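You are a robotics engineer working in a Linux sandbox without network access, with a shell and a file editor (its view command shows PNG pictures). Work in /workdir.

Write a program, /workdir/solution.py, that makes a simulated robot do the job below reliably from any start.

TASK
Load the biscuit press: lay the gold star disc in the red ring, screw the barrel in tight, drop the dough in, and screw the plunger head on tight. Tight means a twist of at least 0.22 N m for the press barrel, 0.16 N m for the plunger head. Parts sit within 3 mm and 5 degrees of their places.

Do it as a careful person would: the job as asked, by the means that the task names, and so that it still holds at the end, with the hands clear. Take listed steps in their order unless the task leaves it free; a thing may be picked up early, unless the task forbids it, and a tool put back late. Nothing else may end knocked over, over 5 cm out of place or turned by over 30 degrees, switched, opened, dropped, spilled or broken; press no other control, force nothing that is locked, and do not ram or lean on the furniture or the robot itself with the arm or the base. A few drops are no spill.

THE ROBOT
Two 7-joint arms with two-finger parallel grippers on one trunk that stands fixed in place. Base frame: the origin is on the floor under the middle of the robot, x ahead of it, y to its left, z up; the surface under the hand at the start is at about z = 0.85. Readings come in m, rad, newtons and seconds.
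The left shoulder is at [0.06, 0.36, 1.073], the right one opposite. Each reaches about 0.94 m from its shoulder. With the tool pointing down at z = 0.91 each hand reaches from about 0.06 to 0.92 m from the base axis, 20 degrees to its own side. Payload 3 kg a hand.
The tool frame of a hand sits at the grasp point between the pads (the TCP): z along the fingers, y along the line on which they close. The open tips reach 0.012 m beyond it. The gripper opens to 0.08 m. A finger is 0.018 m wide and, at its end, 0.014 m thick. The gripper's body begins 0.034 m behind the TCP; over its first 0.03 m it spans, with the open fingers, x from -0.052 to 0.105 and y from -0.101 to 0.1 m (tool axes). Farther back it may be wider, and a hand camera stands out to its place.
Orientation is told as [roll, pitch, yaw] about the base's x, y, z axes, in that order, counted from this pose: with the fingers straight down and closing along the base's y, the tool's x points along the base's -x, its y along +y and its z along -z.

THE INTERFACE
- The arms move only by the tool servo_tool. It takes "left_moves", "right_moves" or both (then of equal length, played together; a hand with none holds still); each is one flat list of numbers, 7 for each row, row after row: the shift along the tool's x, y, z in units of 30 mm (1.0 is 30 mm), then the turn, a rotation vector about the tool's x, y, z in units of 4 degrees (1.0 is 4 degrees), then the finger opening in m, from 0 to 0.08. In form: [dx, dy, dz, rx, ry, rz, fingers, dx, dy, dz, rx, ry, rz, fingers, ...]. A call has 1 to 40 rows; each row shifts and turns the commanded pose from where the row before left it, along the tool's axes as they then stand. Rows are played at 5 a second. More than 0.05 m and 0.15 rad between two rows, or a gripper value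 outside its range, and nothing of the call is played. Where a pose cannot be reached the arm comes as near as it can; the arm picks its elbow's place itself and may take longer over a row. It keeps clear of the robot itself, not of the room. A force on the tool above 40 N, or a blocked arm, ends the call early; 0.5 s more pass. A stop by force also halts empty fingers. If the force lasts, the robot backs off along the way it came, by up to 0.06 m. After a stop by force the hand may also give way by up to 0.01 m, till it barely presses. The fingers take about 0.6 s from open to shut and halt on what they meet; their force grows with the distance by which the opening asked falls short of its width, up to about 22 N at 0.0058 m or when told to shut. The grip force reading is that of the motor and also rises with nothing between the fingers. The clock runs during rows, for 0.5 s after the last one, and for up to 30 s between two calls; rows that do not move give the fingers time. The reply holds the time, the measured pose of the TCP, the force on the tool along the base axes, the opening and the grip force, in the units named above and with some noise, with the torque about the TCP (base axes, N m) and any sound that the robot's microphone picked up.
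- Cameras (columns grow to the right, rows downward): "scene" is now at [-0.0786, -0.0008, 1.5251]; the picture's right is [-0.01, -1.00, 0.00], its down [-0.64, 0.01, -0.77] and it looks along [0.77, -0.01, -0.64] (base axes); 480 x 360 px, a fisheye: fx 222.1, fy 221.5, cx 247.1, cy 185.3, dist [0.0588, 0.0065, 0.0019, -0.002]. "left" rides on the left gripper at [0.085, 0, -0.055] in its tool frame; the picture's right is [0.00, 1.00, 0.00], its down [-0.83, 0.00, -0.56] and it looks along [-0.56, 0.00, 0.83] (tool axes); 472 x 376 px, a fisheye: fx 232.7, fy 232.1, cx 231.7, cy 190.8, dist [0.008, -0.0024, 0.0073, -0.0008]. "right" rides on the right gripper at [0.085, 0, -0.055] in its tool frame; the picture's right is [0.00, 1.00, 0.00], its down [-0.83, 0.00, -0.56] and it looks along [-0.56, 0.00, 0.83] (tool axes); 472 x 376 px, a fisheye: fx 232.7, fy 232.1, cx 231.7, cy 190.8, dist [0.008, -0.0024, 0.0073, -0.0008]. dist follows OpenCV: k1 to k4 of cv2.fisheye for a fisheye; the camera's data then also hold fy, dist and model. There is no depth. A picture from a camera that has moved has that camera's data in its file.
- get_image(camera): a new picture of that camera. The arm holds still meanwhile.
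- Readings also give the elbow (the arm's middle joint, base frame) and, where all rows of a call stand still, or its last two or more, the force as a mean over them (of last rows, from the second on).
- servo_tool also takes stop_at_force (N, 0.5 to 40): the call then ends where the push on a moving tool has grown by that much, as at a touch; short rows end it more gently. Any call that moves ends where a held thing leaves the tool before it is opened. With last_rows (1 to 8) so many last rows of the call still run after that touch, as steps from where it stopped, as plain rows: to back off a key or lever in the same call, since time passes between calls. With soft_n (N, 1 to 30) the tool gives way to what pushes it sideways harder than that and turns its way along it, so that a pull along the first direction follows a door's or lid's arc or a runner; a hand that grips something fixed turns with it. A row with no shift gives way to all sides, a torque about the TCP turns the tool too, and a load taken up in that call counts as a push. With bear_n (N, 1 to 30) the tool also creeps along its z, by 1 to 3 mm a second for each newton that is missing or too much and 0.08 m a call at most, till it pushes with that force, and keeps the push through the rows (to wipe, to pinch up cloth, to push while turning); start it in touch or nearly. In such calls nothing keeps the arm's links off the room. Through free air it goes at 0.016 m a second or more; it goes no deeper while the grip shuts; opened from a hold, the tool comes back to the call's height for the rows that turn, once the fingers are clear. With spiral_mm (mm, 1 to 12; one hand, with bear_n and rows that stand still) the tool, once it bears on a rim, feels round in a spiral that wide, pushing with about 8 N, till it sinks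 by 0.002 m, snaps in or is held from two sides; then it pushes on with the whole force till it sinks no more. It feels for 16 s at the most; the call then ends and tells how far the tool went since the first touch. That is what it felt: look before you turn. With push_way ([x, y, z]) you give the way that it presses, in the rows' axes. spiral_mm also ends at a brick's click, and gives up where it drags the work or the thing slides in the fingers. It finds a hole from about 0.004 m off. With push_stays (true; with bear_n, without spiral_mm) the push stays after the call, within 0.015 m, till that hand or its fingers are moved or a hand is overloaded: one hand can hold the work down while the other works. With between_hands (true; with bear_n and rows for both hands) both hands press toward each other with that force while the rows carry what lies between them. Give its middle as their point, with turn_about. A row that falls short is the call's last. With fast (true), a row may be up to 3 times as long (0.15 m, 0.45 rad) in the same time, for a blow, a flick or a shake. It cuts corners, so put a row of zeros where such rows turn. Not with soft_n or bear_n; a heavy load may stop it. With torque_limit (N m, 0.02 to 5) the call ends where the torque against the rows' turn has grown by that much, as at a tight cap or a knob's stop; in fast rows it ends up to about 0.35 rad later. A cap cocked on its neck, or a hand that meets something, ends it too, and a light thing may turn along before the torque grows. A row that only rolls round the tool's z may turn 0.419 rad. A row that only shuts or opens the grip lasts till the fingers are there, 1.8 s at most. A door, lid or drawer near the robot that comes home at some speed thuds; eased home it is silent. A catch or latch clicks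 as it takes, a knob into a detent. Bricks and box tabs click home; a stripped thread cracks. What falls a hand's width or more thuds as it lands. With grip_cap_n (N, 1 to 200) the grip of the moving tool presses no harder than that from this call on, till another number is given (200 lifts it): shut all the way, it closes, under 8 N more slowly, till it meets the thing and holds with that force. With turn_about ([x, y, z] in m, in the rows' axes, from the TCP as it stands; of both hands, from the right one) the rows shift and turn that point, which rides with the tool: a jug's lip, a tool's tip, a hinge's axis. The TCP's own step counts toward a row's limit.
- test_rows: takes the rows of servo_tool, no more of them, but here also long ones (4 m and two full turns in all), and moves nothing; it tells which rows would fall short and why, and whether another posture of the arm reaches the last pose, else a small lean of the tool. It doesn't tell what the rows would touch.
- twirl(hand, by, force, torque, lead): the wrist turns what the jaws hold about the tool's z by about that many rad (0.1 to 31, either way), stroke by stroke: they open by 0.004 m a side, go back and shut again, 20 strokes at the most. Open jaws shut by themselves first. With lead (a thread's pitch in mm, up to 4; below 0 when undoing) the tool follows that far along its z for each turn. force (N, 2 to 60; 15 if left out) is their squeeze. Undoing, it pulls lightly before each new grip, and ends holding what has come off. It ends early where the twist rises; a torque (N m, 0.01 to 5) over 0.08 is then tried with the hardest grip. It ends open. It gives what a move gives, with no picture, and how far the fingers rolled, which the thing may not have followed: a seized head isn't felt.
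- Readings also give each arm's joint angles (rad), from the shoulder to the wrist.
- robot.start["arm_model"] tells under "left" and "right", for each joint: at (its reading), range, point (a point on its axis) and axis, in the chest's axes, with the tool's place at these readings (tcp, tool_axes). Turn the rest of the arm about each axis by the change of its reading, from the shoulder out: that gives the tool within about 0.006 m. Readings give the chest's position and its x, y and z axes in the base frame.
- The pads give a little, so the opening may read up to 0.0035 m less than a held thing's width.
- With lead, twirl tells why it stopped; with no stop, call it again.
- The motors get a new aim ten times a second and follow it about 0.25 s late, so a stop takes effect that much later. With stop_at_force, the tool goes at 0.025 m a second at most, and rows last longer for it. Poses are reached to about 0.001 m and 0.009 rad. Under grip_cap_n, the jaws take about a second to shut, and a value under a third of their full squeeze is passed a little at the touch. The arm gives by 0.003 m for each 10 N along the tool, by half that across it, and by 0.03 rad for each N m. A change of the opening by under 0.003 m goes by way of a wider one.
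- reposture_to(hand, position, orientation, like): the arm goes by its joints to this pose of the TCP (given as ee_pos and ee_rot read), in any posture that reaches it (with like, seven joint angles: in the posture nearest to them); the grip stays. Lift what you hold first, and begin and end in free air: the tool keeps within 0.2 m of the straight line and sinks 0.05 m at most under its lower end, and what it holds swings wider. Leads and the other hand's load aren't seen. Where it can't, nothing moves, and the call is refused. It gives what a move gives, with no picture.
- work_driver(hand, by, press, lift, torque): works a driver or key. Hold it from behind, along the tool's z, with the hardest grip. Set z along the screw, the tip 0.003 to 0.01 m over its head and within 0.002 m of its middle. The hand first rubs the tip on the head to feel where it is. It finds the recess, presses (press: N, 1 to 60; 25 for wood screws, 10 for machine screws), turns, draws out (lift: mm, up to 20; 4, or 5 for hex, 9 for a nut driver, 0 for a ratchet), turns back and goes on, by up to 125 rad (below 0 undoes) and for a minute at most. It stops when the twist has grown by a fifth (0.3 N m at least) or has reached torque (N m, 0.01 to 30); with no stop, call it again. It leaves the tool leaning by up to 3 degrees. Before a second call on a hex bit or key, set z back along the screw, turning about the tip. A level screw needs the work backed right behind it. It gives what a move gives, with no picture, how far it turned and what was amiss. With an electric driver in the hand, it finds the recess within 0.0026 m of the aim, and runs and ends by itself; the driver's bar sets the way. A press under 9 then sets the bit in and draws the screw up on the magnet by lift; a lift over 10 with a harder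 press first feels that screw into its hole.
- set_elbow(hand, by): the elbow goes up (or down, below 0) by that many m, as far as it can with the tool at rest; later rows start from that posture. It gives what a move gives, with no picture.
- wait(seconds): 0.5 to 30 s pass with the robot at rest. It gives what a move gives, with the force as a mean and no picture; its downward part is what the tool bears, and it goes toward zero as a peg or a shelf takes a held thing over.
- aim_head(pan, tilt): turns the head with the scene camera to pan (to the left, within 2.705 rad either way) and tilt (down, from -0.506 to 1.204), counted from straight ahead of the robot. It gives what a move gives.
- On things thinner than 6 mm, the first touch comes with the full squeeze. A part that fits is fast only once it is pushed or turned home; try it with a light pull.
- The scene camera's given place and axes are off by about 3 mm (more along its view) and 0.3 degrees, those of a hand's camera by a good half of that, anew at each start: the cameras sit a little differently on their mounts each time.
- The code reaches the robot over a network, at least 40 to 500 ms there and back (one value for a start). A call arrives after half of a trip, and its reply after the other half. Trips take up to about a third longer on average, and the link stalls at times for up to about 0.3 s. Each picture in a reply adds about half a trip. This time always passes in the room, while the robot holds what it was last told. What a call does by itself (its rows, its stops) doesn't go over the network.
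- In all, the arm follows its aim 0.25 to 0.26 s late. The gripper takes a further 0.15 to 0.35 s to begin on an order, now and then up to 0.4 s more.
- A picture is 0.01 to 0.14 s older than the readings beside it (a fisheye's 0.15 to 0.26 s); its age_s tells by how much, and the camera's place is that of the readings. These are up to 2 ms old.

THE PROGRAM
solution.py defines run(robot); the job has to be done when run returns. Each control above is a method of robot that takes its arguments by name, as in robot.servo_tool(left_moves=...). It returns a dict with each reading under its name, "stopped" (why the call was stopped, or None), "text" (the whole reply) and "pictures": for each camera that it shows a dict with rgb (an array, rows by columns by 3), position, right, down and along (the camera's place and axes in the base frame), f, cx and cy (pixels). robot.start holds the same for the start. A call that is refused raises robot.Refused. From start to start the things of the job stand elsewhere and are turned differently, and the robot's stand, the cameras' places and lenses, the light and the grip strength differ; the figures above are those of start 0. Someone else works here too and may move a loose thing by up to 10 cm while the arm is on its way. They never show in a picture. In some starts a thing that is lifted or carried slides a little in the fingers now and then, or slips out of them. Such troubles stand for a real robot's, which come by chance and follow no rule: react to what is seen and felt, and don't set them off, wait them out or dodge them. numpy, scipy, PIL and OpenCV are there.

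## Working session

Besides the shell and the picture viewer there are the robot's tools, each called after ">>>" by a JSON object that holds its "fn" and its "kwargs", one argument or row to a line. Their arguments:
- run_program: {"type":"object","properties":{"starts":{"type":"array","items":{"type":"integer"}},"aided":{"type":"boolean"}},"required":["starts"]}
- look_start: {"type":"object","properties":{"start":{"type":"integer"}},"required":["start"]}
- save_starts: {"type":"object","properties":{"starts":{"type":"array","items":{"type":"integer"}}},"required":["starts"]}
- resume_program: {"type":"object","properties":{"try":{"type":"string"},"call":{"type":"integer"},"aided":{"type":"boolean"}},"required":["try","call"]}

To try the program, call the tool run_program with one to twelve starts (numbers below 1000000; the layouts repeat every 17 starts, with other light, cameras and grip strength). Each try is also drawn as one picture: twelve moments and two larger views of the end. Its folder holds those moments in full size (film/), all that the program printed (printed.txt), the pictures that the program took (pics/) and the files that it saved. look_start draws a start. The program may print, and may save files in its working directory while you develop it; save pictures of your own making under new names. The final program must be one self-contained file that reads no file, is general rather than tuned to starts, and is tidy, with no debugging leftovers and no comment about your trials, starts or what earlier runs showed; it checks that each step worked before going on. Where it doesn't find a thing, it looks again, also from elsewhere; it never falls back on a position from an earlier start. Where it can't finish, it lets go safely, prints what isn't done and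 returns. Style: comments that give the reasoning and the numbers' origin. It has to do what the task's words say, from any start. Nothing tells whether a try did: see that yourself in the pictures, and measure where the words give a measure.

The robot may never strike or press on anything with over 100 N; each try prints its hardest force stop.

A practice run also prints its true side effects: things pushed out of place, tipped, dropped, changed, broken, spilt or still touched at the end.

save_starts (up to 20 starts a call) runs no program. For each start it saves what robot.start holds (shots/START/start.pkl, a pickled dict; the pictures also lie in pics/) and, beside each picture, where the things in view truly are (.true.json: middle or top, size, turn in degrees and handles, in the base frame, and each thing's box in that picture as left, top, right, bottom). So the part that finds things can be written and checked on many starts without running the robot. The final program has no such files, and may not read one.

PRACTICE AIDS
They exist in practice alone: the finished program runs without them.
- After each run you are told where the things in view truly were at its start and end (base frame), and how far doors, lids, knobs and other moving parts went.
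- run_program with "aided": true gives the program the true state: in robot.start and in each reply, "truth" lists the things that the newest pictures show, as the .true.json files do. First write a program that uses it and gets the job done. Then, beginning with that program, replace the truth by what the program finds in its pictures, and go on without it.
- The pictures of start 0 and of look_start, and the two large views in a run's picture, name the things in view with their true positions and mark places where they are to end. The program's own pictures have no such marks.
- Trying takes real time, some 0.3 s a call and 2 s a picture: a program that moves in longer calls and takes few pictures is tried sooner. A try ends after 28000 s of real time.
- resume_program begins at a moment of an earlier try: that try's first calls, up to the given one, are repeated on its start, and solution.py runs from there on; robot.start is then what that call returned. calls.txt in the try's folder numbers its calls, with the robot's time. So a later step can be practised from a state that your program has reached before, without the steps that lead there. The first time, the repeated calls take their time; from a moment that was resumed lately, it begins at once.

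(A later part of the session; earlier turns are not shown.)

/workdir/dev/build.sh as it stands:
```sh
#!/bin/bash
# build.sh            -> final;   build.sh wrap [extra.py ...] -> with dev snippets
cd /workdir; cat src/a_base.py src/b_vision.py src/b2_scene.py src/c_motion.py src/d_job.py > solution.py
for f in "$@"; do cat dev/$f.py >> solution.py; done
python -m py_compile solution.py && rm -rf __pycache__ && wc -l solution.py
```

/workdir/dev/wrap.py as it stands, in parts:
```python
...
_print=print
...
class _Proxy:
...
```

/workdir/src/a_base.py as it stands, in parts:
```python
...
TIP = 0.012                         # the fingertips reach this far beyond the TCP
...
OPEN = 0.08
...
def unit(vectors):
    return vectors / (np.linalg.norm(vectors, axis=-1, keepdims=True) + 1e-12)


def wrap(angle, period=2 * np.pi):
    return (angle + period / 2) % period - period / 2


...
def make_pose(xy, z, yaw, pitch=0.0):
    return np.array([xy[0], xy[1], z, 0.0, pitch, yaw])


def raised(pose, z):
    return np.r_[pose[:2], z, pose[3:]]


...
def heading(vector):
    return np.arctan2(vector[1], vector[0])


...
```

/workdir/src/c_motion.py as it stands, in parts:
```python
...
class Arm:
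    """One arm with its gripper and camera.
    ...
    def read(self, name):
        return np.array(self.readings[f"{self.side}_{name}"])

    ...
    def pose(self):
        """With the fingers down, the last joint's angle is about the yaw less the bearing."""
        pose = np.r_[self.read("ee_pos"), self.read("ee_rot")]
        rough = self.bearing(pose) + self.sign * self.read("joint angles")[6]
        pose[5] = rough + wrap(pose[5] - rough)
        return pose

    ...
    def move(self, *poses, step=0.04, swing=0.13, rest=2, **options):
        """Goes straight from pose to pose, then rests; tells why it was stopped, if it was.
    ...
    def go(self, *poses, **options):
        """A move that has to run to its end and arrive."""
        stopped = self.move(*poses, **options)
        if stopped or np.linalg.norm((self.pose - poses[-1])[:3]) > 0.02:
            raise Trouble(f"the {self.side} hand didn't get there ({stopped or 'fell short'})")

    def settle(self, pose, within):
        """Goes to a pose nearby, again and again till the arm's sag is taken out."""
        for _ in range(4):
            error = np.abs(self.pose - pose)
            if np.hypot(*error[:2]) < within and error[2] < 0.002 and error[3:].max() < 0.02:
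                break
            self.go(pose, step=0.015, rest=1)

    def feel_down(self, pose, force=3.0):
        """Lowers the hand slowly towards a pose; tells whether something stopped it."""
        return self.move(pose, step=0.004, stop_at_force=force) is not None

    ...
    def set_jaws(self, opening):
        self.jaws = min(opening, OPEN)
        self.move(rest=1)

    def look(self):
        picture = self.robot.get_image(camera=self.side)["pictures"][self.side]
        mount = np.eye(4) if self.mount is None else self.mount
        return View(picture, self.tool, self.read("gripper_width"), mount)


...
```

View /tmp/m.png

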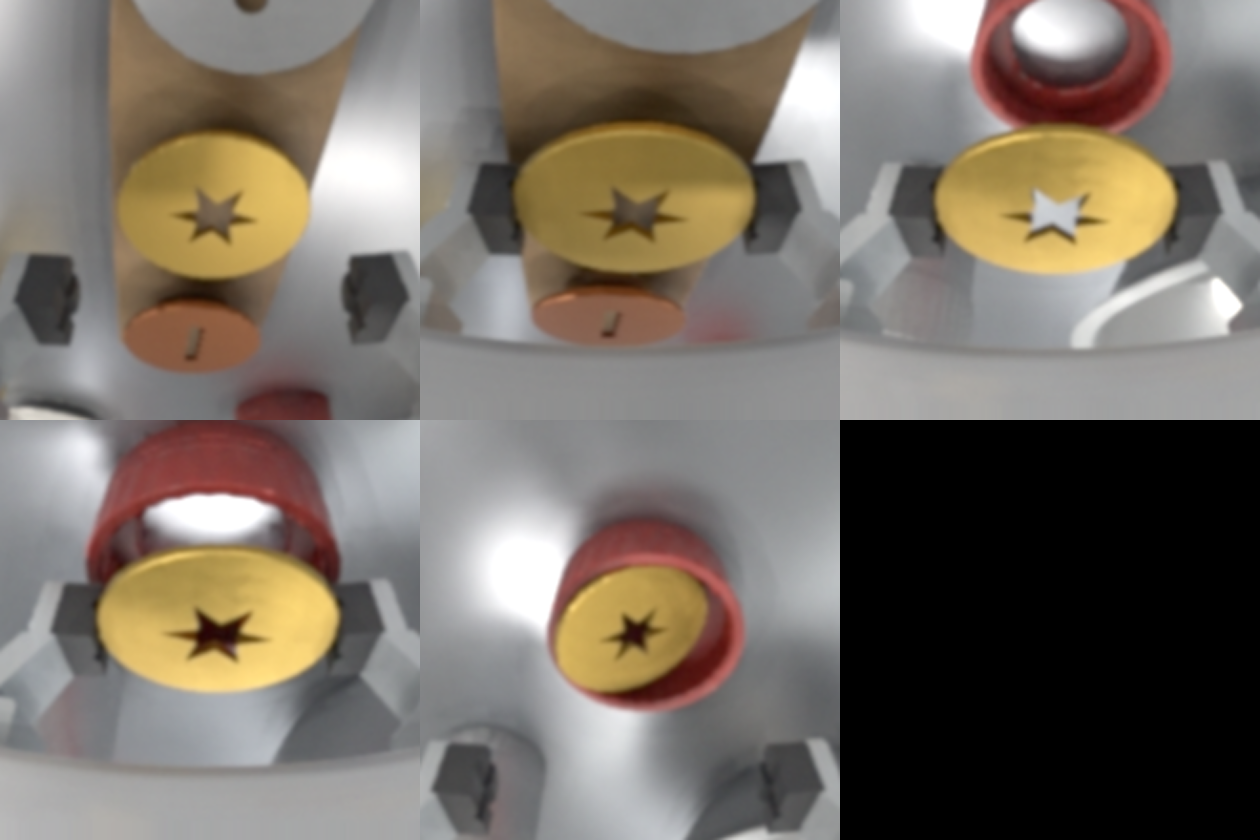

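```bash
cd /workdir; grep "survey" runs/027_start44/log.txt | tail -3 | grep -o "ring \[.*dough" | cut -c1-200; sed -n 48,58p runs/027_start44/calls.txt | cut -c1-150; cat > dev/x_nudge.py <<'E'

MODE='sweep'
def run(robot):
    rb=_Proxy(robot); rd=dict(rb.servo_tool(left_moves=[0,0,0,0,0,0,0.067]))
    arm=Arm(rb,'left',rd); arm.jaws=.067
    def state(tag):
        arm.look(); t=_S['truth']; d,r=t['star disc'],t['press foot ring']; _print(tag,'disc',d['centre'],d['tilt'],'ring',r['centre'],r['tilt']); return np.array(d['centre']),np.array(r['centre']),d['tilt']
    d,r,t=state('before')
    for k in range(3):
        high=heading(d-r); yaw=arm.pose[5]+wrap(high+np.pi/2-arm.pose[5],np.pi)
        if MODE=='sweep':
            arm.set_jaws(OPEN); p=make_pose(r,.877+TIP+.0015,yaw); arm.go(raised(p,.92)); arm.settle(p,.001); arm.set_jaws(.04); arm.go(raised(p,.94))
        d,r,t=state('after')
        if t<3: break
E
dev/build.sh wrap x_nudge
```

```text
ring [0.678 0.019 0.85 ] err [-1.8 -0.3  0.5] tilt 0.0/0; disc [0.674 0.017 0.87 ] err [-1.3 -0.1 -0.2] tilt 21.9/23; dough
ring [0.678 0.019 0.85 ] err [-2.2 -0.3  0.5] tilt 0.0/0; disc [0.674 0.017 0.87 ] err [-1.7  0.  -0.1] tilt 22.1/23; dough
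ring [0.678 0.019 0.85 ] err [-1.7 -0.4  0.5] tilt 0.0/0; disc [0.674 0.016 0.871] err [-1.5 -0.3 -0.1] tilt 22.0/23; dough
48 157.3 s get_image
49 159.4 s servo_tool
50 159.7 s get_image
51 161.1 s servo_tool
52 162.6 s servo_tool
53 164.0 s servo_tool
54 165.6 s servo_tool
55 165.9 s get_image
56 167.4 s servo_tool
57 170.0 s servo_tool
58 170.3 s get_image
1529 solution.py
```

>>> {"fn": "resume_program", "kwargs": {
  "try": "027_start44",
  "call": 55,
  "aided": true
}}

```text
start 44: the program ran to its end; ended at 190 s after 21 calls; force stops 0; side effects: none; picture: runs/028_start44/film.png
truly, at the start (base frame, m): press foot ring middle [0.675, 0.015, 0.863], turned -119.0 degrees; star disc middle [0.602, 0.219, 0.873], turned -90.0 degrees; chilled dough log middle [0.499, 0.109, 0.885], turned 39.0 degrees; press barrel middle [0.69, -0.108, 0.905], turned 137.0 degrees; plunger head middle [0.552, -0.214, 0.902], turned 153.0 degrees; ribbon disc middle [0.602, 0.147, 0.873], turned -90.0 degrees; disc stand middle [0.602, 0.219, 0.861], turned -90.0 degrees; flower disc middle [0.602, 0.291, 0.873], turned -90.0 degrees; dough dish middle [0.518, -0.035, 0.857], turned -90.0 degrees; pastry brush middle [0.82, -0.35, 0.855], turned -78.0 degrees
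truly, at the end (base frame, m): press foot ring middle [0.705, 0.035, 0.863], turned -117.0 degrees; star disc middle [0.701, 0.033, 0.872], turned -52.0 degrees; chilled dough log middle [0.499, 0.109, 0.885], turned 39.0 degrees; press barrel middle [0.69, -0.108, 0.905], turned 137.0 degrees; plunger head middle [0.552, -0.214, 0.902], turned 153.0 degrees; ribbon disc middle [0.602, 0.147, 0.873], turned -90.0 degrees; tapered steel bowl middle [0.86, -0.03, 0.88], turned -90.0 degrees; dough dish middle [0.518, -0.035, 0.857], turned -90.0 degrees; disc stand middle [0.602, 0.219, 0.861], turned -90.0 degrees; drying cloth middle [0.852, 0.238, 0.851]; flower disc middle [0.602, 0.291, 0.873], turned -90.0 degrees; pastry brush middle [0.82, -0.35, 0.855], turned -78.0 degrees
before disc [0.676, 0.018, 0.872] 24 ring [0.68, 0.02, 0.863] 0
after disc [0.685, 0.022, 0.872] 23 ring [0.689, 0.024, 0.863] 0
after disc [0.694, 0.027, 0.872] 23 ring [0.697, 0.029, 0.863] 0
after disc [0.701, 0.033, 0.872] 23 ring [0.705, 0.035, 0.863] 0
```

```bash
cd /workdir; python - <<'E'
s=open('dev/x_nudge.py').read()
s=s.replace("        d,r,t=state('after')","""        if MODE=='press':
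            arm.set_jaws(0); p=make_pose(r[:2]+.018*unit((d-r)[:2]),.872+TIP,yaw+np.pi/2*(yaw<0)-np.pi/2*(yaw>0)); arm.go(raised(p,.91)); arm.settle(raised(p,.905),.001); _print(arm.feel_down(p,4),arm.pose); arm.go(raised(p,.94)); arm.jaws=OPEN; arm.move(rest=2)
        if MODE=='pinch':
            side=np.sign(np.array([-np.sin(yaw),np.cos(yaw)])@(d-r)[:2])
            arm.set_jaws(OPEN); p=make_pose(r,.877+TIP-.001,yaw); p[3]=side*.12; arm.go(raised(p,.92)); arm.settle(p,.001); arm.set_jaws(.056); _print(arm.read('gripper_width')); arm.set_jaws(OPEN); arm.go(raised(p,.94))
        d,r,t=state('after')""").replace("MODE='sweep'","MODE='press'")
open('dev/x_nudge.py','w').write(s)
E
dev/build.sh wrap x_nudge
```

```text
1534 solution.py
```

>>> {"fn": "resume_program", "kwargs": {
  "try": "027_start44",
  "call": 55,
  "aided": true
}}

```text
start 44: the program crashed; ended at 173 s after 6 calls; force stops 0; side effects: press star is still touched; press barrel is still touched; picture: runs/029_start44/film.png
truly, at the start (base frame, m): press foot ring middle [0.675, 0.015, 0.863], turned -119.0 degrees; star disc middle [0.602, 0.219, 0.873], turned -90.0 degrees; chilled dough log middle [0.499, 0.109, 0.885], turned 39.0 degrees; press barrel middle [0.69, -0.108, 0.905], turned 137.0 degrees; plunger head middle [0.552, -0.214, 0.902], turned 153.0 degrees; ribbon disc middle [0.602, 0.147, 0.873], turned -90.0 degrees; disc stand middle [0.602, 0.219, 0.861], turned -90.0 degrees; flower disc middle [0.602, 0.291, 0.873], turned -90.0 degrees; dough dish middle [0.518, -0.035, 0.857], turned -90.0 degrees; pastry brush middle [0.82, -0.35, 0.855], turned -78.0 degrees
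truly, at the end (base frame, m): press foot ring middle [0.68, 0.019, 0.863], turned -119.0 degrees; star disc middle [0.676, 0.018, 0.872], turned -57.0 degrees; chilled dough log middle [0.499, 0.109, 0.885], turned 39.0 degrees; press barrel middle [0.691, -0.11, 0.906], turned 137.0 degrees; plunger head middle [0.552, -0.214, 0.902], turned 153.0 degrees; ribbon disc middle [0.602, 0.147, 0.873], turned -90.0 degrees; dough dish middle [0.518, -0.035, 0.857], turned -90.0 degrees; tapered steel bowl middle [0.86, -0.03, 0.88], turned -90.0 degrees; disc stand middle [0.602, 0.219, 0.861], turned -90.0 degrees; flower disc middle [0.602, 0.291, 0.873], turned -90.0 degrees; drying cloth middle [0.852, 0.238, 0.851]; pastry brush middle [0.82, -0.35, 0.855], turned -78.0 degrees
before disc [0.676, 0.018, 0.872] 24 ring [0.68, 0.02, 0.863] 0
Traceback (most recent call last):
  File "solution.py", line 1529, in run
    arm.set_jaws(0); p=make_pose(r[:2]+.018*unit((d-r)[:2]),.872+TIP,yaw+np.pi/2*(yaw<0)-np.pi/2*(yaw>0)); arm.go(raised(p,.91)); arm.settle(raised(p,.905),.001); _print(arm.feel_down(p,4),arm.pose); arm.go(raised(p,.94)); arm.jaws=OPEN; arm.move(rest=2)
                                                                                                                                                                          ~~~~~~~~~~~~~^^^^^
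  File "solution.py", line 1489, in new
    finally: after(self,r,*a,**k)
             ~~~~~^^^^^^^^^^^^^^^
  File "solution.py", line 1501, in <lambda>
    _wrap(Arm,'feel_down',lambda s,r,*a,**k:_log('feel_down',r,s.pose[:3],'foot',None if not _S['job'].held else _S['job'].held.place()[:3,3]))
                                                                                             ~~^^^^^^^
KeyError: 'job'
```

```bash
cd /workdir; sed -i "s/^MODE='press'/MODE='pinch'/" dev/x_nudge.py; dev/build.sh wrap x_nudge
```

```text
1534 solution.py
```

>>> {"fn": "resume_program", "kwargs": {
  "try": "027_start44",
  "call": 55,
  "aided": true
}}

```text
start 44: the program ran to its end; ended at 209 s after 26 calls; force stops 0; side effects: none; picture: runs/030_start44/film.png
truly, at the start (base frame, m): press foot ring middle [0.675, 0.015, 0.863], turned -119.0 degrees; star disc middle [0.602, 0.219, 0.873], turned -90.0 degrees; chilled dough log middle [0.499, 0.109, 0.885], turned 39.0 degrees; press barrel middle [0.69, -0.108, 0.905], turned 137.0 degrees; plunger head middle [0.552, -0.214, 0.902], turned 153.0 degrees; ribbon disc middle [0.602, 0.147, 0.873], turned -90.0 degrees; disc stand middle [0.602, 0.219, 0.861], turned -90.0 degrees; flower disc middle [0.602, 0.291, 0.873], turned -90.0 degrees; dough dish middle [0.518, -0.035, 0.857], turned -90.0 degrees; pastry brush middle [0.82, -0.35, 0.855], turned -78.0 degrees
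truly, at the end (base frame, m): press foot ring middle [0.671, 0.015, 0.863], turned -120.0 degrees; star disc middle [0.668, 0.013, 0.872], turned -54.0 degrees; chilled dough log middle [0.499, 0.109, 0.885], turned 39.0 degrees; press barrel middle [0.69, -0.108, 0.905], turned 137.0 degrees; plunger head middle [0.552, -0.214, 0.902], turned 153.0 degrees; ribbon disc middle [0.602, 0.147, 0.873], turned -90.0 degrees; dough dish middle [0.518, -0.035, 0.857], turned -90.0 degrees; tapered steel bowl middle [0.86, -0.03, 0.88], turned -90.0 degrees; disc stand middle [0.602, 0.219, 0.861], turned -90.0 degrees; flower disc middle [0.602, 0.291, 0.873], turned -90.0 degrees; drying cloth middle [0.852, 0.238, 0.851]; pastry brush middle [0.82, -0.35, 0.855], turned -78.0 degrees
before disc [0.676, 0.018, 0.872] 24 ring [0.68, 0.02, 0.863] 0
0.0613
after disc [0.673, 0.016, 0.872] 23 ring [0.677, 0.018, 0.863] 0
0.0611
after disc [0.671, 0.015, 0.872] 23 ring [0.674, 0.017, 0.863] 0
0.0616
after disc [0.668, 0.013, 0.872] 23 ring [0.671, 0.015, 0.863] 0
```

```bash
cd /workdir && ls && wc -l src/*.py && cat dev/build.sh
```

```text
dev
pics
runs
shots
solution.py
src
start0
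  149 src/a_base.py
  134 src/b2_scene.py
  420 src/b_vision.py
  162 src/c_motion.py
  581 src/d_job.py
 1446 total
#!/bin/bash
# build.sh            -> final;   build.sh wrap [extra.py ...] -> with dev snippets
cd /workdir; cat src/a_base.py src/b_vision.py src/b2_scene.py src/c_motion.py src/d_job.py > solution.py
for f in "$@"; do cat dev/$f.py >> solution.py; done
python -m py_compile solution.py && rm -rf __pycache__ && wc -l solution.py
```

```bash
cd /workdir && cat src/a_base.py src/c_motion.py
```

```text
"""Load a biscuit press: disc into the ring, barrel in, dough in, plunger head on.

The hand cameras find the parts by fitting models of them, made of tubes, to the edges in the
pictures. One hand works at a time. The press stays on the table, whose friction takes up the
twist while the hand bears down on the part that it screws in.

A hand's pose is [x, y, z, roll, pitch, yaw], with the yaw counted on past half a turn, because
the wrist has ends. A part's place is a 4 x 4 frame at the middle of its foot, z up its axis.
"""
from collections import namedtuple
from functools import partial
from itertools import product

import cv2
import numpy as np
from scipy import ndimage
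from scipy.spatial.transform import Rotation

UP = np.array([0.0, 0.0, 1.0])
DOWN = np.diag([-1.0, 1.0, -1.0])   # the tool's axes with the fingers straight down
HANDS = ("left", "right")
TABLE_Z = 0.85
TIP = 0.012                         # the fingertips reach this far beyond the TCP
PALM = 0.034                        # the gripper's body begins this far behind it
OPEN = 0.08

# The parts' sizes in m, measured on the parts.
RADIUS = {"ring": 0.033, "disc": 0.0275, "barrel": 0.0275, "dough": 0.021, "head": 0.033}
HEIGHT = {"ring": 0.027, "disc": 0.003, "barrel": 0.110, "dough": 0.070, "head": 0.105}

# Their looks, as tubes that end a little short where an edge is rounded or chamfered. A tube's
# edges are sought in the picture channel that it names; one without a channel only hides things.
GREY, RED, YELLOW = range(3)
Tube = namedtuple("Tube", "start end radius bore channel")
SHAPES = {
    "ring": [Tube((0, 0, 0.001), (0, 0, 0.0275), 0.0327, 0.0295, RED)],
    "disc": [Tube((0, 0, 0.0005), (0, 0, 0.0033), 0.0271, 0, YELLOW)],
    "barrel": [Tube((0, 0, 0.0015), (0, 0, 0.110), 0.0276, 0.0251, GREY),
               Tube((0, 0, 0.050), (0, 0, 0.088), 0.029, 0, GREY)],           # fluted grip
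    "dough": [Tube((0, 0, 0.003), (0, 0, 0.0675), 0.0208, 0, YELLOW)],
    "head": [Tube((0, 0, 0.0012), (0, 0, 0.018), 0.0325, 0, RED),             # cap
             Tube((0, 0, 0.020), (0, 0, 0.091), 0.004, 0, None),              # rod
             Tube((-0.029, 0, 0.099), (0.029, 0, 0.099), 0.0065, 0, RED)],    # handle
}
# The disc stand, round the star disc's post: the other two discs, and its board, 0.01 m thick.
STAND = [Tube((-0.072, 0, 0.022), (-0.072, 0, 0.025), 0.0275, 0, None),
         Tube((0.072, 0, 0.022), (0.072, 0, 0.025), 0.0275, 0, None),
         Tube((-0.09, 0, -0.022), (0.09, 0, -0.022), 0.032, 0, None)]
# How a fallen part lies: its foot's height and its tilt. The head rests on its cap and handle.
LYING = {"barrel": (0.028, np.pi / 2), "dough": (0.021, np.pi / 2), "head": (0.0364, 1.873)}

POST_TOP = TABLE_Z + 0.022          # where the discs lie on their stand
LEDGE = TABLE_Z + 0.012             # where it lies in the ring
CLUTTER_TOP = TABLE_Z + 0.062       # the mixing bowl, the tallest thing near that is no part

# Both threads are right-handed. They meet with the upper part 3 mm inside the lower one, and are
# home after three turns.
BASE = {"disc": "ring", "barrel": "ring", "dough": "barrel", "head": "barrel"}
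LEAD_IN = 0.003
PITCH = 0.003
HOME = {"barrel": LEDGE + 0.003, "head": LEDGE + 0.101}     # the height of the foot when tight


class Trouble(Exception):
    """A step went wrong in a way that a fresh look and a new attempt may mend."""


def unit(vectors):
    return vectors / (np.linalg.norm(vectors, axis=-1, keepdims=True) + 1e-12)


def wrap(angle, period=2 * np.pi):
    return (angle + period / 2) % period - period / 2


def turn(rotvec):
    return Rotation.from_rotvec(rotvec).as_matrix()


def frame(origin, axes=np.eye(3)):
    matrix = np.eye(4)
    matrix[:3, :3], matrix[:3, 3] = axes, origin
    return matrix


def transform(matrix, points):
    return np.asarray(points) @ matrix[:3, :3].T + matrix[:3, 3]


def tool_frame(pose):
    return frame(pose[:3], Rotation.from_euler("xyz", pose[3:]).as_matrix() @ DOWN)


def make_pose(xy, z, yaw, pitch=0.0):
    return np.array([xy[0], xy[1], z, 0.0, pitch, yaw])


def raised(pose, z):
    return np.r_[pose[:2], z, pose[3:]]


def standing(xy, z=TABLE_Z, yaw=0.0):
    return frame([xy[0], xy[1], z], turn(yaw * UP))


def lying(name, xy, yaw):
    """The place of a fallen part with its middle over xy, its top towards yaw and its x level."""
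    height, angle = LYING[name]
    axes = Rotation.from_euler("ZYZ", [yaw, angle, np.pi / 2]).as_matrix()
    return frame(np.r_[xy - axes[:2, 2] * HEIGHT[name] / 2, TABLE_Z + height], axes)


def heading(vector):
    return np.arctan2(vector[1], vector[0])


def tilt(place):
    return np.arccos(np.clip(place[2, 2], -1, 1))


def fallen(place):
    return tilt(place) > np.pi / 4


def middle(name, place):
    return transform(place, HEIGHT[name] / 2 * UP)


def circle(name, angles):
    """Points round a part's foot, in its own frame."""
    return RADIUS[name] * np.column_stack([np.cos(angles), np.sin(angles), 0 * angles])


def tubes_at(shape, place):
    """The tubes of a shape in the base frame."""
    return [tube._replace(start=transform(place, tube.start), end=transform(place, tube.end))
            for tube in shape]


def top_of(tube):
    level = np.linalg.norm(unit(tube.end - tube.start)[:2])
    return max(tube.start[2], tube.end[2]) + tube.radius * level


def distance_aside(points, tube):
    """How far points lie beside a tube, seen from above."""
    axis, offsets = (tube.end - tube.start)[:2], points[..., :2] - tube.start[:2]
    along = np.clip(offsets @ axis / (axis @ axis + 1e-12), 0, 1)
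    return np.linalg.norm(offsets - along[..., None] * axis, axis=-1) - tube.radius


# ---------------------------------------------------------------------------------------------
# Moving an arm

WRIST_RANGE = np.array([-3.3, 1.8])     # of the last joint, about 0.3 rad short of its ends


class Arm:
    """One arm with its gripper and camera.

    Moves count from the measured pose, so each one also takes out what the one before missed.
    """

    def __init__(self, robot, side, readings):
        self.robot, self.side, self.readings = robot, side, readings
        self.sign = 1 if side == "left" else -1
        self.shoulder = np.add(readings["chest position"], [0.06, 0.36 * self.sign, 0])
        self.parking = make_pose((0.45, 0.40 * self.sign), 1.17, 0.0)
        self.first_posture = self.read("joint angles")
        self.jaws = OPEN
        self.mount = None       # the camera's true seat, once it has been measured

    def read(self, name):
        return np.array(self.readings[f"{self.side}_{name}"])

    @property
    def pose(self):
        """With the fingers down, the last joint's angle is about the yaw less the bearing."""
        pose = np.r_[self.read("ee_pos"), self.read("ee_rot")]
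        rough = self.bearing(pose) + self.sign * self.read("joint angles")[6]
        pose[5] = rough + wrap(pose[5] - rough)
        return pose

    @property
    def tool(self):
        return tool_frame(self.pose)

    def bearing(self, point):
        return heading(point[:2] - self.shoulder[:2])

    def yaw_range(self, point):
        """The yaws that the wrist allows over a point."""
        return np.sort(self.bearing(point) + self.sign * WRIST_RANGE)

    def turn_left(self):
        """How far the wrist can still turn clockwise."""
        return self.sign * self.read("joint angles")[6] - min(self.sign * WRIST_RANGE)

    def slack(self, pose):
        """How much farther the arm could stretch at a pose, with a centimetre kept in hand.

        By the arm's model the wrist lies 0.21 m behind the TCP and 0.088 m off the tool's axis,
        and at most 0.717 m from the shoulder.
        """
        x, y, z = transform(np.linalg.inv(tool_frame(pose)), self.shoulder)
        return 0.707 - np.hypot(np.hypot(x, y) - 0.088, z + 0.21)

    def within_reach(self, pose):
        """The pose, drawn in towards the shoulder if it lies too far out."""
        inwards = np.r_[unit(self.shoulder[:2] - pose[:2]), 0, 0, 0, 0]
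        return pose + inwards * 1.2 * max(0.0, 0.005 - self.slack(pose))

    def move(self, *poses, step=0.04, swing=0.13, rest=2, **options):
        """Goes straight from pose to pose, then rests; tells why it was stopped, if it was.

        step and swing are a row's length in m and rad. Two rows of rest outlast both the arm's
        lag and a picture's age.
        """
        path = [self.pose]
        for goal in poses:
            change = goal - path[-1]
            count = max(np.linalg.norm(change[:3]) / step, np.linalg.norm(change[3:]) / swing)
            path += list(np.linspace(path[-1], goal, int(np.ceil(count)) + 1)[1:])
        frames = [tool_frame(pose) for pose in path + path[-1:] * rest]
        rows = []
        for here, there in zip(frames, frames[1:]):
            shift = np.linalg.inv(here) @ there
            twist = Rotation.from_matrix(shift[:3, :3]).as_rotvec()
            rows.append([*shift[:3, 3] / 0.03, *twist / np.radians(4), self.jaws])
        for first in range(0, len(rows), 40):
            moves = {f"{self.side}_moves": np.ravel(rows[first:first + 40]).tolist()}
            self.readings.update(self.robot.servo_tool(**moves, **options))
            if self.readings["stopped"]:
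                return self.readings["stopped"]
        return None

    def go(self, *poses, **options):
        """A move that has to run to its end and arrive."""
        stopped = self.move(*poses, **options)
        if stopped or np.linalg.norm((self.pose - poses[-1])[:3]) > 0.02:
            raise Trouble(f"the {self.side} hand didn't get there ({stopped or 'fell short'})")

    def settle(self, pose, within):
        """Goes to a pose nearby, again and again till the arm's sag is taken out."""
        for _ in range(4):
            error = np.abs(self.pose - pose)
            if np.hypot(*error[:2]) < within and error[2] < 0.002 and error[3:].max() < 0.02:
                break
            self.go(pose, step=0.015, rest=1)

    def feel_down(self, pose, force=3.0):
        """Lowers the hand slowly towards a pose; tells whether something stopped it."""
        return self.move(pose, step=0.004, stop_at_force=force) is not None

    def twist(self, angle, press, swing, limit):
        """Turns the hand clockwise while it bears down; tells whether the twist rose to the limit."""
        stopped = self.move(self.pose - [0, 0, 0, 0, 0, angle], swing=swing, rest=0, bear_n=press,
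                            torque_limit=limit)
        return "torque grew" in (stopped or "")

    def untwist(self):
        """The elbow wanders as the hand goes about, and the first joints with it; this resets them."""
        if abs(self.read("joint angles")[2] - self.first_posture[2]) > 0.5:
            self.readings.update(self.robot.reposture_to(
                hand=self.side, position=self.read("ee_pos").tolist(),
                orientation=self.read("ee_rot").tolist(), like=self.first_posture.tolist()))

    def set_jaws(self, opening):
        self.jaws = min(opening, OPEN)
        self.move(rest=1)

    def look(self):
        picture = self.robot.get_image(camera=self.side)["pictures"][self.side]
        mount = np.eye(4) if self.mount is None else self.mount
        return View(picture, self.tool, self.read("gripper_width"), mount)


# ---------------------------------------------------------------------------------------------
# Keeping the hand clear of things

def hand_points(opening):
    """Points on the hand's underside, in the tool's axes: the fingers' twelve first."""
    fingers = [(x, side * (opening / 2 + out), z) for x in (-0.009, 0.009) for side in (-1, 1)
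               for out, z in ((0, TIP), (0.016, TIP), (0.025, -0.02))]
    body = [(x, y, -PALM) for x in (-0.03, 0.03) for y in np.linspace(-0.104, 0.104, 11)]
    wrist = [(-0.055, y, z) for y in (-0.03, 0, 0.03) for z in (-0.044, -0.08, -0.12)]
    camera = [(x, y, -0.049) for x in (0.05, 0.07, 0.09, 0.111) for y in (-0.022, 0, 0.022)]
    # The arm's last joints may stand out to any side.
    joints = [(0.14 * np.cos(angle), 0.14 * np.sin(angle), -0.21) for angle in HEADINGS[::3]]
    return np.array(fingers + body + wrist + camera + joints)


def clearance(points, tubes):
    """The room left to points that come straight down to their places among the tubes.

    Heights are known better than places, so room above a thing counts double.
    """
    gaps = [np.maximum(distance_aside(points, tube), 2 * (points[:, 2] - top_of(tube))).min()
            for tube in tubes]
    return min(gaps + [2 * (points[12:, 2].min() - TABLE_Z)])


def pose_holding(grip, foot, yaw):
    """The hand's pose that holds a part upright, with its foot at a point.

    grip is the part's place in the tool's frame.
    """
    x, y, z = DOWN @ grip[:3, 2]
    pose = np.array([0, 0, 0, np.arctan2(y, z), -np.arcsin(x), yaw])
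    pose[:3] = foot - transform(tool_frame(pose), grip[:3, 3])
    return pose
```

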